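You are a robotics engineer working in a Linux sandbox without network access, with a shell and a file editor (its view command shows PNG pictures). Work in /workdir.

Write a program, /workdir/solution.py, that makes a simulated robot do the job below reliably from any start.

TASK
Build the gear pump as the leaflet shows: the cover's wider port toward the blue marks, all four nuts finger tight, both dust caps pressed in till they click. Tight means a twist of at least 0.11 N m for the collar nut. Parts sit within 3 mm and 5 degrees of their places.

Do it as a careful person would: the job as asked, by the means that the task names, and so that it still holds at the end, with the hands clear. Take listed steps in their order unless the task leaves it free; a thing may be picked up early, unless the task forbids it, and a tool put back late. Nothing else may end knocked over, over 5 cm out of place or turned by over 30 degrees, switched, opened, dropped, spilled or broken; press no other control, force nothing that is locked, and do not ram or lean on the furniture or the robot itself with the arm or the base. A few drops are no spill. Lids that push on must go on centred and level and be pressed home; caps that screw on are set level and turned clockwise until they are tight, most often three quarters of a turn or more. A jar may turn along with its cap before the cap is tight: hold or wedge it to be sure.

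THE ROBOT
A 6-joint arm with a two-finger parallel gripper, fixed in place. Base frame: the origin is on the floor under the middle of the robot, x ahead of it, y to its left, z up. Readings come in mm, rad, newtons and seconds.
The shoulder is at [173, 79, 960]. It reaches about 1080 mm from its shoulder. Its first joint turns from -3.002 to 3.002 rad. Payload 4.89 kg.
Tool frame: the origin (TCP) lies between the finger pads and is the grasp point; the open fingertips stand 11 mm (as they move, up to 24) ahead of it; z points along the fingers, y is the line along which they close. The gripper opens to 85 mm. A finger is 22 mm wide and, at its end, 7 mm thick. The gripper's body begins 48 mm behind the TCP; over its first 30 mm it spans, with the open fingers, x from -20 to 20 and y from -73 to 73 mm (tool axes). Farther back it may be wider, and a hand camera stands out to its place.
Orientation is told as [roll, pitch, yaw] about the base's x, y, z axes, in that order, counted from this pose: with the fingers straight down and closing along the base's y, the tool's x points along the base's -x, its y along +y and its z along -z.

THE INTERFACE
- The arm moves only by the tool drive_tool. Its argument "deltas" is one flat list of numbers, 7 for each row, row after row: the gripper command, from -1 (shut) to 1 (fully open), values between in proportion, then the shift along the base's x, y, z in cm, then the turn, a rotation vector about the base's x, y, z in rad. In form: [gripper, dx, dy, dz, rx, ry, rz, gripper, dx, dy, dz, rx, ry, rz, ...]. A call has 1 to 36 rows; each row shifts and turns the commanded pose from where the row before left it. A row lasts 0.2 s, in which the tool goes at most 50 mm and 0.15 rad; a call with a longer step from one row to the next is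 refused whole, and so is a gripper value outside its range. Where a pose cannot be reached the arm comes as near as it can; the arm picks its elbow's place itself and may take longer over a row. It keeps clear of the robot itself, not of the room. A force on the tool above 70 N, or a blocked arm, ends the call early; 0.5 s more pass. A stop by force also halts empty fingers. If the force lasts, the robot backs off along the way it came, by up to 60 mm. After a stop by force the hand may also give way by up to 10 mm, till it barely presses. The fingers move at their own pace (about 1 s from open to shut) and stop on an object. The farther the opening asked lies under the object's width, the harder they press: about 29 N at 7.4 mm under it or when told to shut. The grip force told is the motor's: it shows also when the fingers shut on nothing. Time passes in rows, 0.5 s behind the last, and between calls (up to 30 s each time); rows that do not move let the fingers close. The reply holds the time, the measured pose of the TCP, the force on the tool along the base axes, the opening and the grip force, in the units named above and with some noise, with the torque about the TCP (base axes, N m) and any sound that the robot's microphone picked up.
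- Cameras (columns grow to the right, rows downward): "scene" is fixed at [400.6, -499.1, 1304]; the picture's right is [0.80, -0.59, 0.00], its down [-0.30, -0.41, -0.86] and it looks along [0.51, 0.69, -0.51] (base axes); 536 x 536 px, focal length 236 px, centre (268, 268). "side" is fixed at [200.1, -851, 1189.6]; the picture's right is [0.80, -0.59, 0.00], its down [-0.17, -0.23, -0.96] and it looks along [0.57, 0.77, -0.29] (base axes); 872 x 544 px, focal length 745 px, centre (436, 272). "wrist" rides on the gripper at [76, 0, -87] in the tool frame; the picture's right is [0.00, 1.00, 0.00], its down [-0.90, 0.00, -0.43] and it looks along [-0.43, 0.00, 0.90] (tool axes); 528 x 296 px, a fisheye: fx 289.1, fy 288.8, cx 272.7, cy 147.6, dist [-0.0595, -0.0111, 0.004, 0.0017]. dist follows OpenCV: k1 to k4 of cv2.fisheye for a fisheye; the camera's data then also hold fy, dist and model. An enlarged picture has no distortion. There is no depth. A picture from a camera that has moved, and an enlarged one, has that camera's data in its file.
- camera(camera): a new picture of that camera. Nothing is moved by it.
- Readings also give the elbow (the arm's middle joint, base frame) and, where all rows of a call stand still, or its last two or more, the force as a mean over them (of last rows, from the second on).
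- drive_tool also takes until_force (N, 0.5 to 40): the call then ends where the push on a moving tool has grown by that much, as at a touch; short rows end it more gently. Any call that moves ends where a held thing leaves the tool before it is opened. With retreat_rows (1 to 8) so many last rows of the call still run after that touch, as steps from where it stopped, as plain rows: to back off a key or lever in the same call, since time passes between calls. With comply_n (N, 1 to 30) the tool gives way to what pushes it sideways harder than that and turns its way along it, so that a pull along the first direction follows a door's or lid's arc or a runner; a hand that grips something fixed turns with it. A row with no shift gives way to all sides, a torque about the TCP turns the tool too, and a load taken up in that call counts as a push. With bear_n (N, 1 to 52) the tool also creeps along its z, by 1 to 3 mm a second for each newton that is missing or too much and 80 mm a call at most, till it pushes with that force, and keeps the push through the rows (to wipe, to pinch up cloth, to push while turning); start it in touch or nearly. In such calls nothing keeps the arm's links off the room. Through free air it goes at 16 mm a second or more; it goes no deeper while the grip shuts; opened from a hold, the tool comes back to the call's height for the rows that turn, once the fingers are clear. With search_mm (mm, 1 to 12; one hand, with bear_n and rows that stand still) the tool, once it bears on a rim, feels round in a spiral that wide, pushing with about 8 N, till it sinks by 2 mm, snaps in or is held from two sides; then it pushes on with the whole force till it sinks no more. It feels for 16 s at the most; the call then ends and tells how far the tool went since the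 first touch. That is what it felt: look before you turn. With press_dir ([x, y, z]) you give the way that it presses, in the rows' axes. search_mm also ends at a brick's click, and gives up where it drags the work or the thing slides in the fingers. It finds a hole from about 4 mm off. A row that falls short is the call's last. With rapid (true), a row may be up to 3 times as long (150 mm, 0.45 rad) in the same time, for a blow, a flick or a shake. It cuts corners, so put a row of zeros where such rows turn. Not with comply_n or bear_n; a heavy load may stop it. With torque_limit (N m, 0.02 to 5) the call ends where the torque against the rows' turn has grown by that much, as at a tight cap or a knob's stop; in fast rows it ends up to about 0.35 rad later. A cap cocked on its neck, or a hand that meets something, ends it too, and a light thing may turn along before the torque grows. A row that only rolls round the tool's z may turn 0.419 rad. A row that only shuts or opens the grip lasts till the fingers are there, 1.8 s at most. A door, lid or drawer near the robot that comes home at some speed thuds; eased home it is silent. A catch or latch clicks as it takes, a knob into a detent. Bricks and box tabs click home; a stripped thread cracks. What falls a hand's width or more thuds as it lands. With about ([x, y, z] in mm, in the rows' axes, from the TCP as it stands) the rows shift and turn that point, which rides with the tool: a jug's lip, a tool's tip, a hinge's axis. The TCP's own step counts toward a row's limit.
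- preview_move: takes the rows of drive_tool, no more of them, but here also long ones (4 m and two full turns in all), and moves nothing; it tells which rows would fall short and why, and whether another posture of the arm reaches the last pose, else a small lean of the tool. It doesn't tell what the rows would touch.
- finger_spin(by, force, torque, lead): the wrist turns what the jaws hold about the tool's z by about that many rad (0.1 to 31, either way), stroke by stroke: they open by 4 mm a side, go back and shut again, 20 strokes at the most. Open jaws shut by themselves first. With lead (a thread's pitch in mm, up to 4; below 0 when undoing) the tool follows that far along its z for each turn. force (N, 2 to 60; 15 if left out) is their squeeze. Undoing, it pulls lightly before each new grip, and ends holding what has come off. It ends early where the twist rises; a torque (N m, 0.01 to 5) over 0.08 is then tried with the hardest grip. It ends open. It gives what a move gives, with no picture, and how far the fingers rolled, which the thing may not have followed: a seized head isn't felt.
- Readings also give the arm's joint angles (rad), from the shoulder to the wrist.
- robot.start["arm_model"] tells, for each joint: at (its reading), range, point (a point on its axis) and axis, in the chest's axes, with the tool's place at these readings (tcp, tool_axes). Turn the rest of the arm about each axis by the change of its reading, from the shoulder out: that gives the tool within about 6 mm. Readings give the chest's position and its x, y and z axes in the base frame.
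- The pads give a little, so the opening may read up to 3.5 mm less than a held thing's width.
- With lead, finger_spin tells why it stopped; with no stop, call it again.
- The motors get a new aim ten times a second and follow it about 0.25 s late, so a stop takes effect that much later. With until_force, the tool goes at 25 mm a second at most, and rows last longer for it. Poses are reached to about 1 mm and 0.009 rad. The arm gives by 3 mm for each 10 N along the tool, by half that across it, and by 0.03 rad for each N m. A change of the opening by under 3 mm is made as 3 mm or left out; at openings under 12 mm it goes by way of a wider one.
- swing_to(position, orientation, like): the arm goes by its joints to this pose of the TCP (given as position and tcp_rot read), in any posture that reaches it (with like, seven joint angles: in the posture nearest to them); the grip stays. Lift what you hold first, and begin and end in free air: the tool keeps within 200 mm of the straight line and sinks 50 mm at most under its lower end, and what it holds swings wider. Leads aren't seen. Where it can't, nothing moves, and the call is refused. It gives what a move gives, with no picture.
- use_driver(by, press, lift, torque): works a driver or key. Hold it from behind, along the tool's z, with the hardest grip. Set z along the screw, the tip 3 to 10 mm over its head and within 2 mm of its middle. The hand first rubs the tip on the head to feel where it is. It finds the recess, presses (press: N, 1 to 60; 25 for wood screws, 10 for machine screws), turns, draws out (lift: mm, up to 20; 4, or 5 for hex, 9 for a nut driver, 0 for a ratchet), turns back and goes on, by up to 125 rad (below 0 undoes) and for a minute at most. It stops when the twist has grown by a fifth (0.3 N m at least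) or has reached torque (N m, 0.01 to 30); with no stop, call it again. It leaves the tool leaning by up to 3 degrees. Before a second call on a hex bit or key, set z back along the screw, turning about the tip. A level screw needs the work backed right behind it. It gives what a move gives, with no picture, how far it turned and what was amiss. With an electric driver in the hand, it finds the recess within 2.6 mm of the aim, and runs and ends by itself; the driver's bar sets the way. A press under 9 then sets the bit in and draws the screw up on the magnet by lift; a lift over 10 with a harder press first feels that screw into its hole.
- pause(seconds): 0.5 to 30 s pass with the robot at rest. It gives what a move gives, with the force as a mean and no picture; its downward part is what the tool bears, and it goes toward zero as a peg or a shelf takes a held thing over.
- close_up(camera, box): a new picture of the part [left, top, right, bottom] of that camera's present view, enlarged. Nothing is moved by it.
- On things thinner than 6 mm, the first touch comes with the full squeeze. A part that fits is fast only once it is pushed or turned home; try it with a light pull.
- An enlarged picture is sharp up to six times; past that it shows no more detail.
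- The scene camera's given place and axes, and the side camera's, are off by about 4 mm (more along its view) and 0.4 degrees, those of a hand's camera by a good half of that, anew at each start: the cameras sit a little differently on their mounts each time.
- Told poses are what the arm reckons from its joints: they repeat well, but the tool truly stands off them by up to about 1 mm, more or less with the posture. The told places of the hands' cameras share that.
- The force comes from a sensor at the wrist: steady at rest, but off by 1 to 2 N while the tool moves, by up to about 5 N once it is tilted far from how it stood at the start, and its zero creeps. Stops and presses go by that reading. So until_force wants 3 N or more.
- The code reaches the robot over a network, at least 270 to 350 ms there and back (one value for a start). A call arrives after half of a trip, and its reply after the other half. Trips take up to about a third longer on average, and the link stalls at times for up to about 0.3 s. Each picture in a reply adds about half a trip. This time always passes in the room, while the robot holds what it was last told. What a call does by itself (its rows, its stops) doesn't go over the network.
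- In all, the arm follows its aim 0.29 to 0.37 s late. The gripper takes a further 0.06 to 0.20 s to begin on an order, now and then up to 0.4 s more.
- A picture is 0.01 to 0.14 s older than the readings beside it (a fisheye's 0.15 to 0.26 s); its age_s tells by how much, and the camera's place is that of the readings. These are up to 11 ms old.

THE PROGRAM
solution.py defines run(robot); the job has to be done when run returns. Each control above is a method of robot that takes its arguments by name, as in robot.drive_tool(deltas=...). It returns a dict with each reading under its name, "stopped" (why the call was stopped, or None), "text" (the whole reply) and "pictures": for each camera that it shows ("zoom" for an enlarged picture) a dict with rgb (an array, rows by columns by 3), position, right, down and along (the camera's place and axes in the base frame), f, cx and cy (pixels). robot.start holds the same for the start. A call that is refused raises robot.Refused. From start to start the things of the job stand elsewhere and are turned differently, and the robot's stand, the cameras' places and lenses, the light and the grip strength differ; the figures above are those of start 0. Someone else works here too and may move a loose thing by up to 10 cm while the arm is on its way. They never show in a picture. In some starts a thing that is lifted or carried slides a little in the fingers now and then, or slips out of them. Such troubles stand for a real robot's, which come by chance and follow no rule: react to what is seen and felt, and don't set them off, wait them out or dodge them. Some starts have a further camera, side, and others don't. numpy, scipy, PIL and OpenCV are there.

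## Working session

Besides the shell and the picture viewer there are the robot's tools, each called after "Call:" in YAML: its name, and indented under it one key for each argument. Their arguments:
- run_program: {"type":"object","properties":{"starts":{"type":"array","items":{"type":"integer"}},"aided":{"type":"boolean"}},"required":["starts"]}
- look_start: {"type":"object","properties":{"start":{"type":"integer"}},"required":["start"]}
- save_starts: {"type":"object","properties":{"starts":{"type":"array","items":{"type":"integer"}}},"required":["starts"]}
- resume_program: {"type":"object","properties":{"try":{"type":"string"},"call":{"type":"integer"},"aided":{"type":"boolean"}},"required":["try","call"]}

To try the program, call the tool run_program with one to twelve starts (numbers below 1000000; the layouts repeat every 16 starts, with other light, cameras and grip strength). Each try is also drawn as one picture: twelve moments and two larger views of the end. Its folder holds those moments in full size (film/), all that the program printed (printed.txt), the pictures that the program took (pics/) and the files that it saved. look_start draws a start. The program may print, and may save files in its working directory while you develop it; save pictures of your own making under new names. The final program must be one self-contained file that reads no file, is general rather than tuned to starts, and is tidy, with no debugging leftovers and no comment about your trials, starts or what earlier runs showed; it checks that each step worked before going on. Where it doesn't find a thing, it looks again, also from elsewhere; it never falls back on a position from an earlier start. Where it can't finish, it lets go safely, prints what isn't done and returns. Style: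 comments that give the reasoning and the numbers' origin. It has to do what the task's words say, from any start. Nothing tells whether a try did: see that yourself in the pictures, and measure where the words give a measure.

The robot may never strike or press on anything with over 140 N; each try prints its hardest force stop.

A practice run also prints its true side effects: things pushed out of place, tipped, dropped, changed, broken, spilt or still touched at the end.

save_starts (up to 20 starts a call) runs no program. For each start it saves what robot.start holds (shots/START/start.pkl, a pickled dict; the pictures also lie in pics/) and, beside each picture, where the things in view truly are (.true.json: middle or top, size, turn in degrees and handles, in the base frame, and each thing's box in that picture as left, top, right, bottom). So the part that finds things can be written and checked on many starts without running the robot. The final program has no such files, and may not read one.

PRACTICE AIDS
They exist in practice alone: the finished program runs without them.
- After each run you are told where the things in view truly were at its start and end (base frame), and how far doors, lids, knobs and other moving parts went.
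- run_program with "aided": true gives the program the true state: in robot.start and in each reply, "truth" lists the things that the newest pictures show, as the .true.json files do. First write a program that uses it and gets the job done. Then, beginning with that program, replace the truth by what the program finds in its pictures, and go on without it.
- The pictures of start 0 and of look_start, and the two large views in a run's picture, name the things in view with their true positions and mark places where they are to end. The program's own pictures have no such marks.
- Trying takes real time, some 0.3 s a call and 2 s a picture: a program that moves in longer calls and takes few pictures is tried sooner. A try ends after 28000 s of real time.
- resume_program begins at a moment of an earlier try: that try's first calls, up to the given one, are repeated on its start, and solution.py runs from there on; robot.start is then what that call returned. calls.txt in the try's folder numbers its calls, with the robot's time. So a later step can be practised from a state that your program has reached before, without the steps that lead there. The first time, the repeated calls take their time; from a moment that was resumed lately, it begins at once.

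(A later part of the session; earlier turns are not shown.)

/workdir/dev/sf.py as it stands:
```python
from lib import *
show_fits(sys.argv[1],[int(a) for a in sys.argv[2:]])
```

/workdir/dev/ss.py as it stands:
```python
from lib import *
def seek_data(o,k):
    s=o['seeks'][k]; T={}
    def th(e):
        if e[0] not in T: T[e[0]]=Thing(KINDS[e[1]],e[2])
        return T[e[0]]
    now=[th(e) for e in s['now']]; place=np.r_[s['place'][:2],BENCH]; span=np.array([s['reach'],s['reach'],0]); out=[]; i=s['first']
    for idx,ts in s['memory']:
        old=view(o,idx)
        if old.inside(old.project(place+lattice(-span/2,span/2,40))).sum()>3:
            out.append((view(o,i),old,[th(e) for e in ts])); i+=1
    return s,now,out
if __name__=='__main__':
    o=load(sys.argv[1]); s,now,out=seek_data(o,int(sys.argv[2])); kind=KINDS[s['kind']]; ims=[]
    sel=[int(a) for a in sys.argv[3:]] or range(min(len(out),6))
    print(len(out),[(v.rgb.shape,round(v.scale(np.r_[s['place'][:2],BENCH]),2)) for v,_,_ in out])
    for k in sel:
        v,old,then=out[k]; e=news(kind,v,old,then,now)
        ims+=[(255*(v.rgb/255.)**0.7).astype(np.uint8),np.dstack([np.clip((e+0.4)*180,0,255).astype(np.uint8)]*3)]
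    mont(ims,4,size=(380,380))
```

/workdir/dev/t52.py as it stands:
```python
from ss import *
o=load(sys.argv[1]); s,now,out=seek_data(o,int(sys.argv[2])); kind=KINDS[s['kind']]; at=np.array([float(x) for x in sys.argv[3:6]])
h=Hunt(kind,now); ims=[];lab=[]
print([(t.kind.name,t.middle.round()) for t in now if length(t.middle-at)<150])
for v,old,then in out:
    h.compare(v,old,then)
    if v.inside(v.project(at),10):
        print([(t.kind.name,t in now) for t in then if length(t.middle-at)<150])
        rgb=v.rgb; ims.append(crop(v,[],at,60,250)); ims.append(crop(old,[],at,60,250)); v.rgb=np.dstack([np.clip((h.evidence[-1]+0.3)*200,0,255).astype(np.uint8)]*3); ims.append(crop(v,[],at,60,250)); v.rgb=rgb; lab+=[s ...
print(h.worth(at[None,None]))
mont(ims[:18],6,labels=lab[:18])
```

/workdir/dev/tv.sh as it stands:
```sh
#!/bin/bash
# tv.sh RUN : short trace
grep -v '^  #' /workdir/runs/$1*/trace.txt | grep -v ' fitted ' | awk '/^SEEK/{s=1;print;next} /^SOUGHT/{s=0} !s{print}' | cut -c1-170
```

Call:
run_program:
  starts: [16,26,29,23]
  aided: true

```text
start 16: the program ran to its end; ended at 5240 s after 1555 calls; force stops 0; side effects: gp inlet on the floor; picture: runs/029_start16/film.png
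truly, at the start (base frame, mm): dowel pin middle [876.0, -373.0, 775.0], turned -94.0 degrees; dowel pin middle [873.0, -414.0, 775.0], turned -94.0 degrees; drive gear middle [889.0, -3.0, 779.0], turned 83.0 degrees; idler gear middle [880.0, -325.0, 795.0], turned -94.0 degrees; thick gear housing middle [694.0, -1.0, 750.0], turned 99.0 degrees; centre plate middle [745.0, 218.0, 745.0], turned 45.0 degrees; narrow gear middle [921.0, -201.0, 745.0], turned -83.0 degrees; narrow gear middle [777.0, -179.0, 745.0], turned 103.0 degrees; thin gear housing middle [967.0, 205.0, 745.0], turned -83.0 degrees; pump cover middle [635.0, 135.0, 752.0], turned 100.0 degrees; collar nut middle [668.0, -295.0, 748.0], turned 62.0 degrees; collar nut middle [832.0, 99.0, 748.0], turned -87.0 degrees; collar nut middle [936.0, -455.0, 748.0], turned 71.0 degrees; collar nut middle [851.0, -187.0, 748.0], turned 175.0 degrees; inlet dust cap middle [759.0, -83.0, 751.0], turned -82.0 degrees; outlet dust cap middle [936.0, -113.0, 749.0], turned 129.0 degrees
truly, at the end (base frame, mm): 
Trouble with the dowel pin: a move ended early: INJ.
Trouble with the dowel pin: a move ended early: stopped in row 10: the held thing left the tool; the commanded pose is now the measured one.
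Trouble with the dowel pin: the dowel pin is not where it was.
  push dowel pin True
Trouble with the drive gear: the drive gear did not come up: INJ.
Trouble with the drive gear: a move ended early: INJ.
  seek5 drive gear False
  seek6 drive gear False
 survey 2 missing []
Trouble with the idler gear: a move ended early: INJ.
Trouble with the thick housing: a move ended early: INJ.
Trouble with the thick housing: a move ended early: stopped in row 14: the held thing left the tool; the commanded pose is now the measured one.
  push thick housing True
Trouble with the centre plate: a move ended early: INJ.
  push centre plate True
Trouble with the narrow gear: a move ended early: INJ.
Trouble with the narrow gear: the narrow gear did not come up: stopped in row 7: the held thing left the tool; the commanded pose is now the measured one.
  seek14 narrow gear ([-43.0, -196.0, -33.0], 'up 0.44', 0.42)
Trouble with the narrow gear: the narrow gear is not where it was.
Trouble with the narrow gear: a move ended early: INJ.
  push thin housing True
Trouble with the thin housing: the thin housing did not come up: INJ.
Trouble with the cover: the cover is not where it was.
Trouble with the cover: a move ended early: INJ.
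Trouble with the cover: the cover is not where it was.
Trouble with the cover: the cover is not where it was.
 survey 3 missing ['blue cap']
Trouble with the collar nut: a move ended early: INJ.
Trouble with the blue cap: no blue cap is to be seen.
  seek23 blue cap False
 survey 4 missing ['blue cap']
Trouble with the blue cap: no blue cap is to be seen.
  seek24 blue cap False
 survey 5 missing ['blue cap']
Trouble with the blue cap: no blue cap is to be seen.
  seek25 blue cap False
 survey 6 missing ['blue cap']
Trouble with the blue cap: no blue cap is to be seen.
STOPPED no blue cap is to be seen 14
0.1/0.92 0.0/0.92 -0.2/0.86 0.5/0.83 -0.0/0.91 -0.3/0.91 0.2/0.90 -0.2/0.93 0.1/0.93 0.0/0.83 0.8/0.95 0.7/1.00 -0.3/0.99 0.1/0.99 cpu 1235

start 26: the program ran to its end; ended at 1715 s after 575 calls; force stops 0; side effects: none; picture: runs/029_start26/film.png
truly, at the start (base frame, mm): dowel pin middle [843.0, -229.0, 775.0], turned -124.0 degrees; dowel pin middle [820.0, -264.0, 775.0], turned -124.0 degrees; drive gear middle [770.0, -23.0, 779.0], turned 176.0 degrees; idler gear middle [871.0, -190.0, 795.0], turned -124.0 degrees; thick gear housing middle [878.0, 307.0, 750.0], turned 177.0 degrees; centre plate middle [779.0, 241.0, 745.0], turned 83.0 degrees; narrow gear middle [1022.0, -268.0, 745.0], turned -38.0 degrees; narrow gear middle [667.0, 43.0, 745.0], turned 163.0 degrees; thin gear housing middle [729.0, 458.0, 745.0], turned 133.0 degrees; pump cover middle [957.0, 432.0, 752.0], turned -136.0 degrees; collar nut middle [744.0, 160.0, 748.0], turned 102.0 degrees; collar nut middle [735.0, -134.0, 748.0], turned 71.0 degrees; collar nut middle [719.0, -87.0, 748.0], turned 108.0 degrees; collar nut middle [967.0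, -370.0, 748.0], turned -154.0 degrees; inlet dust cap middle [961.0, -66.0, 751.0], turned -36.0 degrees; outlet dust cap middle [669.0, -88.0, 749.0], turned -163.0 degrees
truly, at the end (base frame, mm): dowel pin middle [880.0, 136.0, 802.0], turned -106.0 degrees; dowel pin middle [887.0, 93.0, 790.0], turned 155.0 degrees; drive gear middle [770.0, -23.0, 779.0], turned 176.0 degrees; idler gear middle [871.0, -190.0, 795.0], turned -124.0 degrees; thick gear housing middle [878.0, 307.0, 750.0], turned 177.0 degrees; centre plate middle [779.0, 241.0, 745.0], turned 83.0 degrees; narrow gear middle [1022.0, -268.0, 745.0], turned -38.0 degrees; narrow gear middle [667.0, 43.0, 745.0], turned 163.0 degrees; thin gear housing middle [729.0, 458.0, 745.0], turned 133.0 degrees; pump cover middle [957.0, 432.0, 752.0], turned -136.0 degrees; collar nut middle [744.0, 160.0, 748.0], turned 102.0 degrees; collar nut middle [735.0, -134.0, 748.0], turned 71.0 degrees; collar nut middle [719.0, -87.0, 748.0], turned 108.0 degrees; collar nut middle [967.0, -370.0, 748.0], turned -154.0 degrees; inlet dust cap middle [961.0, -66.0, 751.0], turned -36.0 degrees; outlet dust cap middle [669.0, -88.0, 749.0], turned -163.0 degrees
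Trouble with the dowel pin: a move ended early: INJ.
  seek0 dowel pin False
  seek1 dowel pin False
 survey 2 missing ['dowel pin']
Trouble with the dowel pin: no dowel pin is to be seen.
  seek2 dowel pin False
 survey 3 missing []
Trouble with the dowel pin: the camera does not get near the dowel pin.
  seek3 dowel pin False
  seek4 dowel pin False
 survey 4 missing ['dowel pin']
Trouble with the dowel pin: no dowel pin is to be seen.
 survey 5 missing []
Trouble with the dowel pin: the camera does not get near the dowel pin.
  seek5 dowel pin False
  seek6 dowel pin False
 survey 6 missing []
Trouble with the dowel pin: the camera does not get near the dowel pin.
  seek7 dowel pin False
  seek8 dowel pin False
 survey 7 missing []
Trouble with the dowel pin: the camera does not get near the dowel pin.
  seek9 dowel pin False
  seek10 dowel pin False
 survey 8 missing ['dowel pin']
Trouble with the dowel pin: no dowel pin is to be seen.
 survey 9 missing []
Trouble with the dowel pin: the camera does not get near the dowel pin.
  seek11 dowel pin False
  seek12 dowel pin ([-7.0, -6.0, 6.0], 'up 0.03', 0.26)
  push dowel pin False
Trouble with the dowel pin: the hand finds no way to take the dowel pin.
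  seek13 dowel pin False
  seek14 dowel pin False
 survey 10 missing ['dowel pin']
Trouble with the dowel pin: no dowel pin is to be seen.
STOPPED no dowel pin is to be seen 1
0.4/0.78 cpu 751

start 29: the program ran to its end; ended at 3846 s after 1153 calls; force stops 0; side effects: none; picture: runs/029_start29/film.png
truly, at the start (base frame, mm): dowel pin middle [776.0, -244.0, 775.0], turned -76.0 degrees; dowel pin middle [786.0, -285.0, 775.0], turned -76.0 degrees; drive gear middle [680.0, -359.0, 779.0], turned 69.0 degrees; idler gear middle [764.0, -197.0, 795.0], turned -76.0 degrees; thick gear housing middle [637.0, 166.0, 750.0], turned -179.0 degrees; centre plate middle [786.0, 163.0, 745.0], turned -38.0 degrees; narrow gear middle [871.0, -57.0, 745.0], turned 50.0 degrees; narrow gear middle [878.0, 90.0, 745.0], turned 179.0 degrees; thin gear housing middle [645.0, -64.0, 745.0], turned 164.0 degrees; pump cover middle [808.0, 358.0, 752.0], turned -163.0 degrees; collar nut middle [555.0, 129.0, 748.0], turned 58.0 degrees; collar nut middle [980.0, -147.0, 748.0], turned -162.0 degrees; collar nut middle [685.0, -230.0, 748.0], turned 105.0 degrees; collar nut middle [638.0, 68.0, 748.0], turned 109.0 degrees; inlet dust cap middle [930.0, -243.0, 751.0], turned -56.0 degrees; outlet dust cap middle [762.0, -427.0, 749.0], turned 152.0 degrees
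truly, at the end (base frame, mm): dowel pin middle [780.0, -36.0, 803.0], turned 132.0 degrees; dowel pin middle [780.0, 36.0, 803.0], turned -60.0 degrees; drive gear middle [780.0, 12.0, 793.0], turned 20.0 degrees; idler gear middle [780.0, -13.0, 804.0], turned -146.0 degrees; thick gear housing middle [780.0, 0.0, 796.0], turned 90.0 degrees; centre plate middle [780.0, 0.0, 811.0], turned -90.0 degrees; narrow gear middle [780.0, 12.0, 821.0], turned 135.0 degrees; narrow gear middle [780.0, -13.0, 821.0], turned 100.0 degrees; thin gear housing middle [780.0, 0.0, 821.0], turned 90.0 degrees; pump cover middle [781.0, 0.0, 838.0], turned -90.0 degrees; collar nut middle [800.0, 34.0, 858.0], turned 103.0 degrees; collar nut middle [760.0, -34.0, 858.0], turned 106.0 degrees; collar nut middle [800.0, -34.0, 858.0], turned 52.0 degrees; collar nut middle [760.0, 34.0, 858.0], turned 170.0 degrees; inlet dust cap middle [781.0, 13.0, 854.0], turned -132.0 degrees; outlet dust cap middle [781.0, -14.0, 854.0], turned -26.0 degrees
Trouble with the dowel pin: a move ended early: INJ.
Trouble with the dowel pin: a move ended early: stopped in row 21: the held thing left the tool; the commanded pose is now the measured one.
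Trouble with the dowel pin: a move ended early: INJ.
  seek2 dowel pin ([-72.0, -1.0, -7.0], 'up 1.00', 0.44)
Trouble with the thick housing: a move ended early: INJ.
Trouble with the centre plate: a move ended early: INJ.
  seek5 centre plate ([130.0, -6.0, -37.0], 'up -0.99', 0.68)
Trouble with the narrow gear: a move ended early: INJ.
Trouble with the thin housing: a move ended early: INJ.
Trouble with the collar nut: a move ended early: INJ.
Trouble with the collar nut: the collar nut did not come up: stopped in row 5: the held thing left the tool; the commanded pose is now the measured one.
Trouble with the collar nut: a move ended early: INJ.
Trouble with the collar nut: a move ended early: INJ.
  push collar nut True
Trouble with the red cap: a move ended early: INJ.
BUILT
0.2/0.97 0.3/0.91 0.7/0.86 1.0/0.86 -0.1/0.91 -0.2/0.86 -0.6/0.96 0.2/0.90 -0.3/0.94 0.0/0.86 0.4/0.98 0.4/0.99 -0.1/1.00 0.4/0.97 1.7/0.94 0.1/0.95 cpu 648

start 23: the program ran to its end; ended at 1626 s after 493 calls; force stops 0; side effects: none; picture: runs/029_start23/film.png
truly, at the start (base frame, mm): dowel pin middle [827.0, -437.0, 775.0], turned -83.0 degrees; dowel pin middle [832.0, -478.0, 775.0], turned -83.0 degrees; drive gear middle [740.0, -150.0, 779.0], turned 43.0 degrees; idler gear middle [821.0, -389.0, 795.0], turned -83.0 degrees; thick gear housing middle [748.0, 48.0, 750.0], turned -77.0 degrees; centre plate middle [911.0, 334.0, 745.0], turned -124.0 degrees; narrow gear middle [813.0, -186.0, 745.0], turned -49.0 degrees; narrow gear middle [974.0, -215.0, 745.0], turned 103.0 degrees; thin gear housing middle [908.0, 194.0, 745.0], turned -29.0 degrees; pump cover middle [977.0, 38.0, 752.0], turned -35.0 degrees; collar nut middle [828.0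, 11.0, 748.0], turned 42.0 degrees; collar nut middle [977.0, -291.0, 748.0], turned -24.0 degrees; collar nut middle [698.0, -391.0, 748.0], turned -169.0 degrees; collar nut middle [743.0, -253.0, 748.0], turned 33.0 degrees; inlet dust cap middle [823.0, -110.0, 751.0], turned 0.0 degrees; outlet dust cap middle [729.0, -458.0, 749.0], turned -47.0 degrees
truly, at the end (base frame, mm): dowel pin middle [1015.0, -56.0, 744.0], turned -3.0 degrees; dowel pin middle [930.0, -64.0, 802.0], turned -61.0 degrees; drive gear middle [740.0, -150.0, 779.0], turned 43.0 degrees; idler gear middle [821.0, -389.0, 795.0], turned -83.0 degrees; thick gear housing middle [748.0, 48.0, 750.0], turned -77.0 degrees; centre plate middle [911.0, 334.0, 745.0], turned -124.0 degrees; narrow gear middle [813.0, -186.0, 745.0], turned -49.0 degrees; narrow gear middle [974.0, -215.0, 745.0], turned 103.0 degrees; thin gear housing middle [908.0, 194.0, 745.0], turned -29.0 degrees; pump cover middle [779.0, 332.0, 752.0], turned -155.0 degrees; collar nut middle [828.0, 11.0, 748.0], turned 42.0 degrees; collar nut middle [977.0, -291.0, 748.0], turned -24.0 degrees; collar nut middle [698.0, -391.0, 748.0], turned -169.0 degrees; collar nut middle [743.0, -253.0, 748.0], turned 33.0 degrees; inlet dust cap middle [823.0, -110.0, 751.0], turned 0.0 degrees; outlet dust cap middle [729.0, -458.0, 749.0], turned -47.0 degrees
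Trouble with the dowel pin: a move ended early: INJ.
  seek0 dowel pin ([-107.0, 9.0, -36.0], 'up -0.20', 0.51)
Trouble with the dowel pin: a move ended early: INJ.
  push dowel pin False
Trouble with the dowel pin: the hand finds no way to take the dowel pin.
  push dowel pin False
Trouble with the dowel pin: the hand finds no way to take the dowel pin.
  push dowel pin False
Trouble with the dowel pin: the hand finds no way to take the dowel pin.
 survey 2 missing []
  push dowel pin False
Trouble with the dowel pin: the hand finds no way to take the dowel pin.
  push dowel pin False
Trouble with the dowel pin: the hand finds no way to take the dowel pin.
  push dowel pin False
Trouble with the dowel pin: the hand finds no way to take the dowel pin.
  push dowel pin False
Trouble with the dowel pin: the dowel pin is not where it was.
 survey 3 missing []
  push dowel pin False
Trouble with the dowel pin: the hand finds no way to take the dowel pin.
  push dowel pin False
Trouble with the dowel pin: the hand finds no way to take the dowel pin.
Trouble with the dowel pin: the dowel pin is not where it was.
  push dowel pin False
Trouble with the dowel pin: the hand finds no way to take the dowel pin.
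 survey 4 missing []
  push dowel pin False
Trouble with the dowel pin: the hand finds no way to take the dowel pin.
  push dowel pin False
Trouble with the dowel pin: the hand finds no way to take the dowel pin.
STOPPED the hand finds no way to take the dowel pin 1
0.8/0.86 cpu 641
```

```bash
cd /workdir && ls runs | tail -5 && dev/tv.sh 029_start16 | grep -vE ' look (thick|thin|centre|cover)|on_seat' | cut -c1-150 | head -150
```

```text
028_start29
029_start16
029_start23
029_start26
029_start29
SURVEY
SURVEYED missing []
STEP 0 dowel pin
 fit0 look dowel pin standing s 0.86 like 0.80 at [ 876.8 -372.6  775.5] d [0.5 0.  0. ]
 plan dowel pin 0.1s ('cost 0.0 gap 5.0 w 8.0 z', [0.0, 0.0, -1.0], 'swivel 0.09 0.02', 'to', [830.0, -14.0, 773.0])
 fit1 reach_round dowel pin s 0.95 d(tool) [ 0.07  0.49 -0.  ] r [0 0 0]
TROUBLE a move ended early: INJ
STEP 0 dowel pin
SEEK dowel pin [850.02 -72.86 906.14] 170
SOUGHT0 34s ('lying', [920.0, -125.0, 744.0], 'z', [-0.49, 0.87, 0.0], 0.57)
 fit2 look dowel pin lying s 0.75 like 1.00 at [ 920.1 -124.5  744.4] d [-0.3  0.8  0. ]
 plan dowel pin 0.7s None
 plan dowel pin 0.2s ('cost 0.9 gap 5.0 w 59.5 z', [0.0, -1.0, 0.0], 'swivel 0.64 -1.07', 'to', [709.0, -136.0, 744.0])
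 fit3 reach_round dowel pin s 0.87 d(tool) [ 0.41  0.23 -0.04] r [  0   0 -22]
 fit4 check_held dowel pin s 0.95 d(tool) [-0.03  0.03 -0.01] r [0 2 1]
 fit5 look dowel pin lying s 0.93 like 1.00 at [ 680.4 -143.5  744. ] d [0.3 0.5 0. ]
 plan dowel pin 0.2s ('cost 5.2 gap 5.0 w 7.9 z', [0.0, -0.83, -0.56], 'swivel -2.64 -0.00', 'to', [750.0, -352.0, 740.0])
 fit6 reach_round dowel pin s 0.53 d(tool) [-0.82 -0.37 -0.58] r [-1  0  1]
 fit7 check_held dowel pin s 0.83 d(tool) [-0.02  0.33 -0.35] r [0 0 1]
 fit8 look dowel pin standing s 0.53 like 0.31 at [ 750.5 -352.1  770.5] d [ 0.4 -0.1  0. ]
 plan dowel pin 0.2s ('cost 0.0 gap 5.0 w 8.0 z', [0.0, 0.0, -1.0], 'swivel -0.00 0.02', 'to', [830.0, -14.0, 773.0])
 fit9 reach_round dowel pin s 0.94 d(tool) [-0.47  0.08 -0.02] r [0 0 0]
TROUBLE a move ended early: stopped in row 10: the held thing left the tool; the commanded pose is now the measured one
STEP 0 dowel pin
SEEK dowel pin [ 786.19 -269.51  861.52] 170
SOUGHT1 28s ('lying', [794.0, -283.0, 744.0], 'z', [-0.71, -0.71, 0.0], 0.52)
 fit10 look dowel pin lying s 0.98 like 1.00 at [ 795.2 -281.9  744.2] d [1.1 1.6 0. ]
 plan dowel pin 0.2s ('cost 5.2 gap 5.0 w 7.9 z', [0.0, -0.83, -0.56], 'swivel -1.97 -0.00', 'to', [754.0, -392.0, 740.0])
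 fit11 reach_round dowel pin s 0.00 d(tool) [-0.1   0.1  -0.07] r [0 0 1]
TROUBLE the dowel pin is not where it was
STEP 0 dowel pin
SEEK dowel pin [ 795.24 -281.86  744.25] 170
SOUGHT2 25s ('lying', [838.0, -365.0, 744.0], 'z', [-0.44, -0.9, 0.0], 0.43)
 fit12 look dowel pin lying s 0.74 like 0.87 at [ 839.5 -363.5  744.4] d [1.2 1.8 0. ]
 plan dowel pin 0.4s None
 plan dowel pin 2.9s None
 plan_push dowel pin 3.4s ([824.0, -400.0, 769.0], [0.47, -0.24, -0.85], [-3.0, 60.0, 0.0])
SEEK dowel pin [ 839.45 -363.49  744.41] 170
SOUGHT3 23s ('lying', [819.0, -339.0, 744.0], 'z', [-0.57, -0.82, 0.0], 0.52)
 fit13 look dowel pin lying s 0.82 like 1.00 at [ 818.6 -338.9  744.2] d [-0.7 -0.   0. ]
 plan dowel pin 0.2s ('cost 5.2 gap 5.0 w 7.9 z', [0.0, -0.83, -0.56], 'swivel -1.77 1.60', 'to', [716.0, -456.0, 740.0])
 fit14 reach_round dowel pin s 0.67 d(tool) [-0.62 -0.41 -0.45] r [ 3  0 -4]
 fit15 check_held dowel pin s 0.75 d(tool) [0.03 0.12 0.02] r [ 0  0 -1]
 fit16 check_held dowel pin s 0.61 d(tool) [-0.01  0.12  0.01] r [ 0  0 -2]
 fit17 check_held dowel pin s 0.60 d(tool) [0.01 0.14 0.11] r [ 0  1 -2]
 fit18 check_held dowel pin s 0.52 d(tool) [0.01 0.13 0.19] r [ 0  1 -2]
 fit19 check_held dowel pin s 0.43 d(tool) [0.   0.06 0.04] r [0 0 1]
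 fit20 look dowel pin standing s 0.85 like 0.80 at [ 872.9 -413.9  775.4] d [-0.   0.6  0. ]
 plan dowel pin 0.4s ('cost 0.9 gap 5.0 w 8.0 z', [0.06, 0.0, -1.0], 'swivel -0.13 0.02', 'to', [830.0, -14.0, 773.0])
 fit21 reach_round dowel pin s 0.98 d(tool) [-0.86  0.03  0.02] r [0 0 0]
 fit22 check_held dowel pin s 0.91 d(tool) [-0.04  0.13 -0.59] r [1 3 0]
STEP 1 dowel pin
 fit24 look dowel pin standing s 0.51 like 0.28 at [ 716.  -457.1  770.5] d [-0.1 -1.1 -0. ]
 plan dowel pin 0.2s ('cost 0.0 gap 5.0 w 8.0 z', [0.0, 0.0, -1.0], 'swivel 0.00 0.11', 'to', [830.0, -86.0, 773.0])
 fit25 reach_round dowel pin s 0.94 d(tool) [-0.11  0.13 -0.01] r [0 0 0]
 fit26 check_held dowel pin s 0.95 d(tool) [-0.01  0.12 -0.21] r [0 3 0]
STEP 2 drive gear
 fit28 look drive gear standing s 0.94 like 1.00 at [889.1  -2.2 779.6] d [-0.1  0.5  0. ]
 fit29 look idler gear standing s 0.62 like 0.96 at [896.   -2.6 769.6] d [6.8 0.1 0. ]
 plan drive gear 1.5s ('cost 0.9 gap 5.0 w 12.0 z', [-0.06, 0.0, -1.0], 'swivel 0.19 -1.52', 'to', [830.0, -37.0, 754.0])
 fit30 reach_round drive gear s 0.88 d(tool) [ 0.17 -0.12 -0.01] r [ 0  0 -3]
TROUBLE the drive gear did not come up: INJ
STEP 2 drive gear
SEEK drive gear [888.28  -2.66 816.97] 170
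SOUGHT4 55s ('standing', [889.0, -3.0, 780.0], 'z', [0.0, 0.0, 1.0], 0.55)
 fit31 look drive gear standing s 0.93 like 1.00 at [888.9  -3.3 780.1] d [ 0.2 -0.2  0. ]
 fit32 look idler gear standing s 0.60 like 0.96 at [895.8  -3.3 770.2] d [ 7.1 -0.3  0. ]
 plan drive gear 0.7s ('cost 0.0 gap 5.0 w 12.0 z', [0.0, 0.0, -1.0], 'swivel 0.71 -1.52', 'to', [830.0, -37.0, 754.0])
 fit33 reach_round drive gear s 0.86 d(tool) [ 0.01  0.05 -0.01] r [0 0 2]
TROUBLE a move ended early: INJ
STEP 2 drive gear
SEEK drive gear [872.02 -12.97 926.35] 170
SOUGHT5 52s False
SEEK drive gear [830.23 -49.65 801.85] 600
SOUGHT6 36s False
SURVEY
SURVEYED missing []
 fit35 look drive gear lying s 0.52 like 0.74 at [994.7  -4.  754.4] d [-3.3 -1.3 -0. ]
 plan drive gear 0.5s None
 plan drive gear 0.7s ('cost 0.7 gap 5.0 w 30.0 z', [-0.0, -0.96, 0.3], 'swivel -3.08 -0.50', 'to', [790.0, -389.0, 754.0])
 fit36 reach_round drive gear s 0.45 d(tool) [-1.35 -0.05 -0.41] r [  5   0 -18]
 fit37 check_held drive gear s 0.51 d(tool) [ 0.02  0.06 -1.13] r [ 0  3 -2]
 fit38 check_held drive gear s 0.41 d(tool) [-0.06  0.05 -1.44] r [ 0  2 -5]
 fit39 check_held drive gear s 0.39 d(tool) [-0.18 -0.13 -1.21] r [ 0  3 -8]
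 fit40 check_held drive gear s 0.29 d(tool) [-0.2   0.11 -1.53] r [0 2 3]
 fit41 check_held drive gear s 0.40 d(tool) [-0.26 -0.28 -1.7 ] r [ 0  7 -5]
 fit42 look drive gear lying s 0.86 like 1.00 at [ 769.9 -353.5  754.4] d [2.2 2.9 0. ]
 plan drive gear 0.2s ('cost 1.7 gap 5.0 w 30.0 z', [0.0, -0.71, -0.7], 'swivel 2.63 -0.53', 'to', [676.0, -198.0, 740.0])
 fit43 reach_round drive gear s 0.82 d(tool) [-0.43  0.08 -0.44] r [ 1  0 -1]
 fit44 check_held drive gear s 0.74 d(tool) [-0.09  0.18  0.11] r [  1 -12  -2]
 fit45 check_held drive gear s 0.61 d(tool) [-0.29  0.21 -2.94] r [ 1 16 -3]
 fit46 check_held drive gear s 0.33 d(tool) [0.01 0.19 0.19] r [ 1  0 -3]
 fit47 check_held drive gear s 0.31 d(tool) [0.   0.18 0.04] r [ 1  0 -4]
 fit48 check_held drive gear s 0.30 d(tool) [0.01 0.18 0.06] r [ 1 -1 -4]
 fit49 look drive gear standing s 0.86 like 0.84 at [ 675.6 -197.6  779.6] d [-0.5  0.4  0. ]
 fit50 look idler gear standing s 0.65 like 0.94 at [ 682.7 -199.4  769.6] d [ 6.6 -1.4  0. ]
 plan drive gear 0.7s ('cost 0.0 gap 5.0 w 12.0 z', [0.0, 0.0, -1.0], 'swivel 1.04 1.62', 'to', [830.0, -37.0, 754.0])
 fit51 reach_round drive gear s 0.90 d(tool) [-0.1   0.33 -0.03] r [ 0  0 -6]
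 fit52 check_held drive gear s 0.80 d(tool) [-0.04  0.05 -0.39] r [ 2  3 -1]
STEP 3 idler gear
 fit54 look idler gear standing s 0.60 like 0.40 at [ 880.2 -324.5  795.4] d [-0.2 -0.1  0. ]
 plan idler gear 1.1s ('cost 0.9 gap 5.0 w 12.0 z', [0.06, 0.02, -1.0], 'swivel 0.30 -1.49', 'to', [830.0, -62.0, 774.0])
 fit55 reach_round idler gear s 0.90 d(tool) [-0.12  0.05 -0.04] r [0 0 0]
TROUBLE a move ended early: INJ
STEP 3 idler gear
SEEK idler gear [ 866.45 -187.84  806.39] 170
SOUGHT7 42s ('lying', [907.0, -225.0, 755.0], 'z', [0.77, -0.64, 0.0], 0.49)
 fit56 look idler gear lying s 0.83 like 1.00 at [ 906.4 -225.3  754.8] d [-0.2  0.2 -0. ]
 plan idler gear 0.5s None
 plan idler gear 0.1s ('cost 0.0 gap 5.0 w 57.7 z', [0.0, -1.0, 0.0], 'swivel 1.13 -1.07', 'to', [789.0, -353.0, 754.0])
 fit57 reach_round idler gear s 0.73 d(tool) [-0.17  0.25 -0.01] r [ 0  0 14]
 fit58 check_held idler gear s 0.89 d(tool) [-0.11  0.51 -0.98] r [1 9 2]
 fit59 look idler gear lying s 0.89 like 1.00 at [ 759.3 -355.   754.4] d [ 0.3 -0.7  0. ]
 plan idler gear 0.1s ('cost 1.9 gap 5.0 w 30.0 z', [0.0, -0.71, -0.7], 'swivel -2.64 0.53', 'to', [674.0, -510.0, 740.0])
 fit60 reach_round idler gear s 0.91 d(tool) [-0.54 -0.17 -0.5 ] r [ 2  0 -2]
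 fit61 check_held idler gear s 0.82 d(tool) [-0.02  0.14  0.22] r [ 1 -4 -3]
 fit62 look drive gear standing s 0.51 like 0.68 at [ 668.5 -504.3  779.6] d [-5.6  5.7 -0. ]
 fit63 look idler gear standing s 0.88 like 0.85 at [ 674.  -509.7  769.6] d [-0.1  0.3  0. ]
 plan idler gear 1.2s ('cost 0.9 gap 5.0 w 12.0 z', [0.06, 0.02, -1.0], 'swivel -0.73 -1.49', 'to', [830.0, -62.0, 774.0])
 fit64 reach_round idler gear s 0.91 d(tool) [-0.27 -0.19 -0.05] r [ 0  0 -1]
 fit65 check_held idler gear s 0.75 d(tool) [ 0.03 -0.02 -0.47] r [ 1  5 -5]
 fit66 check_held idler gear s 0.74 d(tool) [-0.24 -0.02 -2.85] r [ 1 13 -5]
 fit67 check_held idler gear s 0.31 d(tool) [-0.   -0.05 -0.25] r [ 0 -1 -2]
 fit68 check_held idler gear s 0.30 d(tool) [ 0.02 -0.04  0.03] r [ 0 -2 -1]
 fit69 check_held idler gear s 0.25 d(tool) [-0.03 -0.07 -0.28] r [ 0 -2 -2]
STEP 4 thick housing
 plan thick housing 0.1s ('cost 0.0 gap 5.0 w 57.8 z', [0.0, 0.0, -1.0], 'swivel -1.41 -1.51', 'to', [830.0, -50.0, 787.0])
 fit75 reach_round thick housing s 1.00 d(tool) [-0.07  0.05 -0.2 ] r [ 0  0 -1]
TROUBLE a move ended early: INJ
STEP 4 thick housing
SEEK thick housing [803.13 -38.79 884.53] 170
SOUGHT8 38s ('standing', [692.0, -84.0, 750.0], 'z', [0.0, 0.0, 1.0], 0.75)
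 plan thick housing 0.1s ('cost 0.0 gap 5.0 w 57.8 z', [0.0, 0.0, -1.0], 'swivel -2.46 1.63', 'to', [830.0, -50.0, 787.0])
 fit81 reach_round thick housing s 1.00 d(tool) [-0.27  0.14 -0.03] r [ 0  0 -2]
TROUBLE a move ended early: stopped in row 14: the held thing left the tool; the commanded pose is now the measured one
STEP 4 thick housing
SEEK thick housing [730.59 -75.75 831.41] 170
SOUGHT9 43s ('standing', [722.0, -77.0, 750.0], 'z', [0.0, 0.0, 1.0], 0.75)
 plan thick housing 0.2s None
 plan thick housing 0.9s None
 plan_push thick housing 0.2s ([750.0, -140.0, 775.0], [0.0, 0.0, -1.0], [-24.0, 55.0, 0.0])
SEEK thick housing [722.5  -76.77 750.08] 170
SOUGHT10 43s ('standing', [702.0, -32.0, 750.0], 'z', [0.0, 0.0, 1.0], 0.72)
 plan thick housing 0.1s ('cost 0.0 gap 5.0 w 57.8 z', [0.0, 0.0, -1.0], 'swivel 1.29 -1.51', 'to', [830.0, -50.0, 787.0])
 fit90 reach_round thick housing s 1.00 d(tool) [-0.11  0.36 -0.15] r [ 0  0 -1]
 fit91 check_held thick housing s 0.97 d(tool) [ 0.22  0.22 -0.04] r [ 0 -4  1]
STEP 5 centre plate
 plan centre plate 0.0s ('cost 0.0 gap 5.0 w 57.8 z', [0.0, 0.0, -1.0], 'swivel 0.48 -1.51', 'to', [830.0, -50.0, 807.0])
 fit97 reach_round centre plate s 0.97 d(tool) [ 0.15  0.22 -0.18] r [ 0  0 -2]
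TROUBLE a move ended early: INJ
```

```bash
cd /workdir && dev/tv.sh 029_start16 | grep -vE ' look (thick|thin|centre)|on_seat|check_held' | cut -c1-150 | awk '/STEP 5 centre/{s=1} s' | head -90; grep -n 'heard' runs/029_start16/trace.txt | sed -E 's/ d \[.*(heard)/ \1/' | cut -c1-150 | head -30
```

```text
STEP 5 centre plate
 fit96 look cover standing s 0.17 like 0.08 at [741.4 219.9 751.6] d [-4.5  2.2 -0. ]
 plan centre plate 0.0s ('cost 0.0 gap 5.0 w 57.8 z', [0.0, 0.0, -1.0], 'swivel 0.48 -1.51', 'to', [830.0, -50.0, 807.0])
 fit97 reach_round centre plate s 0.97 d(tool) [ 0.15  0.22 -0.18] r [ 0  0 -2]
TROUBLE a move ended early: INJ
STEP 5 centre plate
SEEK centre plate [826.71 -23.07 891.97] 170
SOUGHT11 34s ('standing', [693.0, 120.0, 745.0], 'z', [0.0, 0.0, 1.0], 0.67)
 fit102 look cover standing s 0.16 like 0.09 at [690.8 118.7 751.9] d [-1.8 -1.1 -0. ]
 plan centre plate 0.2s None
 plan centre plate 1.0s None
 plan_push centre plate 0.7s ([670.0, 56.0, 767.0], [0.0, 0.0, -1.0], [20.0, 57.0, 0.0])
SEEK centre plate [692.06 119.95 745.08] 170
SOUGHT12 26s ('standing', [713.0, 162.0, 745.0], 'z', [0.0, 0.0, 1.0], 0.73)
 fit106 look cover standing s 0.13 like 0.05 at [705.5 163.8 751.8] d [-7.3  1.7  0. ]
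 plan centre plate 0.3s ('cost 0.0 gap 5.0 w 57.8 z', [0.0, 0.0, -1.0], 'swivel -1.61 -1.51', 'to', [830.0, -50.0, 807.0])
 fit107 reach_round centre plate s 1.00 d(tool) [-0.36  0.04 -0.12] r [0 0 1]
STEP 6 narrow gear
 fit110 look narrow gear standing s 0.87 like 0.83 at [ 777.3 -179.   744.8] d [-0.2 -0.3 -0. ]
 plan narrow gear 0.8s ('cost 1.4 gap 5.0 w 28.9 z', [0.06, 0.0, -1.0], 'swivel 0.79 1.78', 'to', [830.0, -37.0, 817.0])
 fit111 reach_round narrow gear s 0.91 d(tool) [-0.67  0.34  0.02] r [ 0  0 -3]
TROUBLE a move ended early: INJ
STEP 6 narrow gear
SEEK narrow gear [ 805.34 -115.77  891.25] 170
SOUGHT13 26s ('standing', [822.0, -172.0, 745.0], 'z', [0.0, 0.0, 1.0], 0.69)
 fit112 look narrow gear standing s 0.86 like 0.82 at [ 822.2 -172.4  745. ] d [ 0.5  0.  -0. ]
 plan narrow gear 0.9s ('cost 1.4 gap 5.0 w 28.9 z', [-0.06, 0.0, -1.0], 'swivel 2.03 -1.36', 'to', [830.0, -37.0, 817.0])
 fit113 reach_round narrow gear s 0.89 d(tool) [-0.4   0.65 -0.04] r [ 0  0 -5]
STEP 7 narrow gear
 fit116 look narrow gear standing s 0.88 like 0.88 at [ 921.8 -199.8  745. ] d [ 0.3  0.5 -0. ]
 plan narrow gear 1.8s ('cost 0.5 gap 5.0 w 28.9 z', [0.0, 0.0, -1.0], 'swivel 0.05 -1.33', 'to', [830.0, -62.0, 817.0])
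 fit117 reach_round narrow gear s 0.90 d(tool) [-0.41  0.05 -0.01] r [ 0  0 -1]
TROUBLE the narrow gear did not come up: stopped in row 7: the held thing left the tool; the commanded pose is now the measured one
STEP 7 narrow gear
SEEK narrow gear [ 922.13 -199.82  779.71] 170
SOUGHT14 27s ('askew', [1026.0, -93.0, 754.0], 'z', [0.9, -0.04, 0.44], 0.42)
 plan_any narrow gear 1.4s ('cost 7.3 gap 4.0 w 28.8 z', [0.3, 0.07, -0.95])
 fit118 reach_round narrow gear s 0.17 d(tool) [ 0.22 -0.9  -0.13] r [ 4 -1 12]
TROUBLE the narrow gear is not where it was
STEP 7 narrow gear
SEEK narrow gear [1026.03  -92.73  754.01] 170
SOUGHT15 27s ('standing', [922.0, -200.0, 745.0], 'z', [0.0, 0.0, 1.0], 0.64)
 fit119 look narrow gear standing s 0.89 like 0.88 at [ 922.3 -199.7  744.7] d [-0.2  0.7  0. ]
 plan narrow gear 1.5s ('cost 0.5 gap 5.0 w 28.9 z', [0.0, 0.0, -1.0], 'swivel -1.84 -1.33', 'to', [830.0, -62.0, 817.0])
 fit120 reach_round narrow gear s 0.88 d(tool) [-1.06 -0.23 -0.04] r [ 0  0 -4]
TROUBLE a move ended early: INJ
STEP 7 narrow gear
SEEK narrow gear [855.25 -94.43 891.35] 170
SOUGHT16 24s ('standing', [953.0, -125.0, 745.0], 'z', [0.0, 0.0, 1.0], 0.67)
 fit122 look narrow gear standing s 0.89 like 0.88 at [ 953.3 -124.8  744.9] d [-0.1  0.7  0. ]
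 plan narrow gear 0.9s ('cost 1.4 gap 5.0 w 28.9 z', [0.06, 0.0, -1.0], 'swivel -1.00 -1.34', 'to', [830.0, -62.0, 817.0])
 fit123 reach_round narrow gear s 0.89 d(tool) [-0.59 -0.31  0.01] r [ 0  0 -5]
STEP 8 thin housing
 fit129 look cover standing s 0.60 like 0.88 at [955.  206.9 752.7] d [-12.2   1.6  -0. ]
 plan thin housing 0.4s None
 plan thin housing 1.2s None
 plan_push thin housing 0.2s ([1007.0, 215.0, 770.0], [0.29, 0.07, -0.96], [-59.0, -13.0, 0.0])
SEEK thin housing [966.96 205.94 745.81] 170
SOUGHT17 28s ('standing', [916.0, 194.0, 745.0], 'z', [0.0, 0.0, 1.0], 0.77)
 fit133 look cover standing s 0.63 like 0.98 at [908.3 195.1 751.9] d [-7.8  1.4 -0. ]
 plan thin housing 0.1s ('cost 0.0 gap 5.0 w 57.8 z', [0.0, 0.0, -1.0], 'swivel 1.57 -1.51', 'to', [830.0, -50.0, 817.0])
 fit134 reach_round thin housing s 1.00 d(tool) [ 0.    0.42 -0.4 ] r [0 0 1]
TROUBLE the thin housing did not come up: INJ
STEP 8 thin housing
SEEK thin housing [915.19 194.05 790.79] 170
SOUGHT18 29s ('standing', [917.0, 194.0, 745.0], 'z', [0.0, 0.0, 1.0], 0.77)
 fit138 look cover standing s 0.61 like 0.98 at [909.9 195.4 751.8] d [-7.4  1.4 -0.1]
 plan thin housing 0.1s ('cost 0.0 gap 5.0 w 57.8 z', [0.0, 0.0, -1.0], 'swivel -1.61 1.63', 'to', [830.0, -50.0, 817.0])
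 fit139 reach_round thin housing s 1.00 d(tool) [-0.02  0.02 -0.15] r [0 0 4]
STEP 9 cover
 fit145 look cover standing s 0.47 like 0.69 at [624.4 140.4 751.9] d [-11.5   5.   -0.1]
TROUBLE the cover is not where it was
STEP 9 cover
SEEK cover [635.93 135.38 751.93] 170
SOUGHT19 33s ('inverted', [620.0, 139.0, 752.0], 'z', [-0.0, -0.0, -1.0], 0.73)
 fit146 look cover inverted s 0.92 like 1.00 at [620.1 139.3 751.7] d [ 0.1  0.2 -0.1]
 plan cover 0.4s ('cost 2.0 gap 5.0 w 57.8 z', [-0.7, 0.0, 0.71], 'swivel 1.49 2.65', 'to', [728.0, 232.0, 784.0])
 fit147 reach_round cover s 0.97 d(tool) [-0.55  0.34 -0.4 ] r [-2  0  2]
TROUBLE a move ended early: INJ
STEP 9 cover
SEEK cover [619.82 139.27 819.79] 170
SOUGHT20 32s ('inverted', [630.0, 138.0, 752.0], 'z', [-0.0, -0.0, -1.0], 0.72)
 fit148 look cover inverted s 0.92 like 1.00 at [630.  138.2 751.7] d [-0.1  0.1 -0. ]
 plan cover 0.5s ('cost 2.0 gap 5.0 w 57.8 z', [-0.7, -0.0, 0.71], 'swivel -1.67 0.49', 'to', [755.0, 170.0, 784.0])
 fit149 reach_round cover s 0.84 d(tool) [ 0.22 -0.31 -0.33] r [5 0 5]
 fit155 look cover lying s 0.95 like 1.00 at [746.9 162.  783.8] d [ 0.7 -0.1  0. ]
 plan cover 0.5s ('cost 2.0 gap 5.0 w 57.8 z', [-0.71, -0.0, -0.7], 'swivel -2.65 2.08', 'to', [758.0, 278.0, 740.0])
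 fit156 reach_round cover s 0.00 d(tool) [-0.93 -0.17  0.46] r [0 0 0]
TROUBLE the cover is not where it was
STEP 9 cover
89:  #118 t346 drive_ 28  p [ 786.2 -269.3  901.8] heard: thud']
236:  #282 t868 drive_ 28  p [872.1 -13.1 970.2] heard: thud']
442:  #518 t1595 drive_ 6 {'until_force': 20} p [803.  -38.6 928.1] heard: thud']
641:  #762 t2362 drive_ 19  p [ 803.  -120.2  912.5] heard: thud']
743:  #896 t2768 drive_ 20  p [855.2 -90.7 912.7] heard: thud']
```

```bash
cd /workdir && python3 dev/t52.py 029_start26 1 887 93 790 | tail -3 && cp /tmp/m0.png /tmp/m1.png && python3 dev/sf.py 029_start16 145 146 148 155; dev/tv.sh 029_start26 | head -40
```

```text
[('base', True)]
[('base', True)]
[[0.22]]
SURVEY
SURVEYED missing []
STEP 0 dowel pin
 fit0 look dowel pin standing s 0.82 like 0.80 at [ 843.  -230.1  775.8] d [ 2.3  1.7 -0. ]
 plan dowel pin 0.2s ('cost 0.0 gap 5.0 w 8.0 z', [0.0, 0.0, -1.0], 'swivel -0.06 -0.17', 'to', [880.0, 135.0, 772.0])
 fit1 reach_round dowel pin s 0.88 d(tool) [-0.01 -0.01 -0.  ] r [0 0 0]
 fit2 check_held dowel pin s 0.87 d(tool) [ 0.05 -0.1   0.15] r [0 0 0]
 fit3 on_seat dowel pin s 0.78 d [ 0.  -0.1  0.4] r [-2  1  0]
STEP 1 dowel pin
 fit4 look dowel pin standing s 0.84 like 0.80 at [ 819.4 -264.6  775.8] d [ 1.1  0.5 -0. ]
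 plan dowel pin 0.1s ('cost 0.0 gap 5.0 w 8.0 z', [0.0, 0.0, -1.0], 'swivel -0.01 -0.08', 'to', [880.0, 63.0, 772.0])
 fit5 reach_round dowel pin s 0.89 d(tool) [0.25 0.07 0.  ] r [0 0 0]
TROUBLE a move ended early: INJ
STEP 1 dowel pin
 fit6 on_seat dowel pin s 0.26 d [ 0.2 -0.3  7.3] r [ 1 -3  0]
SEEK dowel pin [879.61  63.11 904.23] 170
SOUGHT0 30s False
SEEK dowel pin [879.88  98.97 801.07] 600
SOUGHT1 31s False
SURVEY
SURVEYED missing ['dowel pin']
TROUBLE no dowel pin is to be seen
STEP 1 dowel pin
SEEK dowel pin [879.88  98.97 801.07] 600
SOUGHT2 30s False
SURVEY
SURVEYED missing []
TROUBLE the camera does not get near the dowel pin
STEP 1 dowel pin
SEEK dowel pin [1230.36 -487.64  744.  ] 170
SOUGHT3 5s False
SEEK dowel pin [879.88  98.97 801.07] 600
SOUGHT4 25s False
SURVEY
SURVEYED missing ['dowel pin']
TROUBLE no dowel pin is to be seen
STEP 1 dowel pin
SURVEY
SURVEYED missing []
TROUBLE the camera does not get near the dowel pin
```

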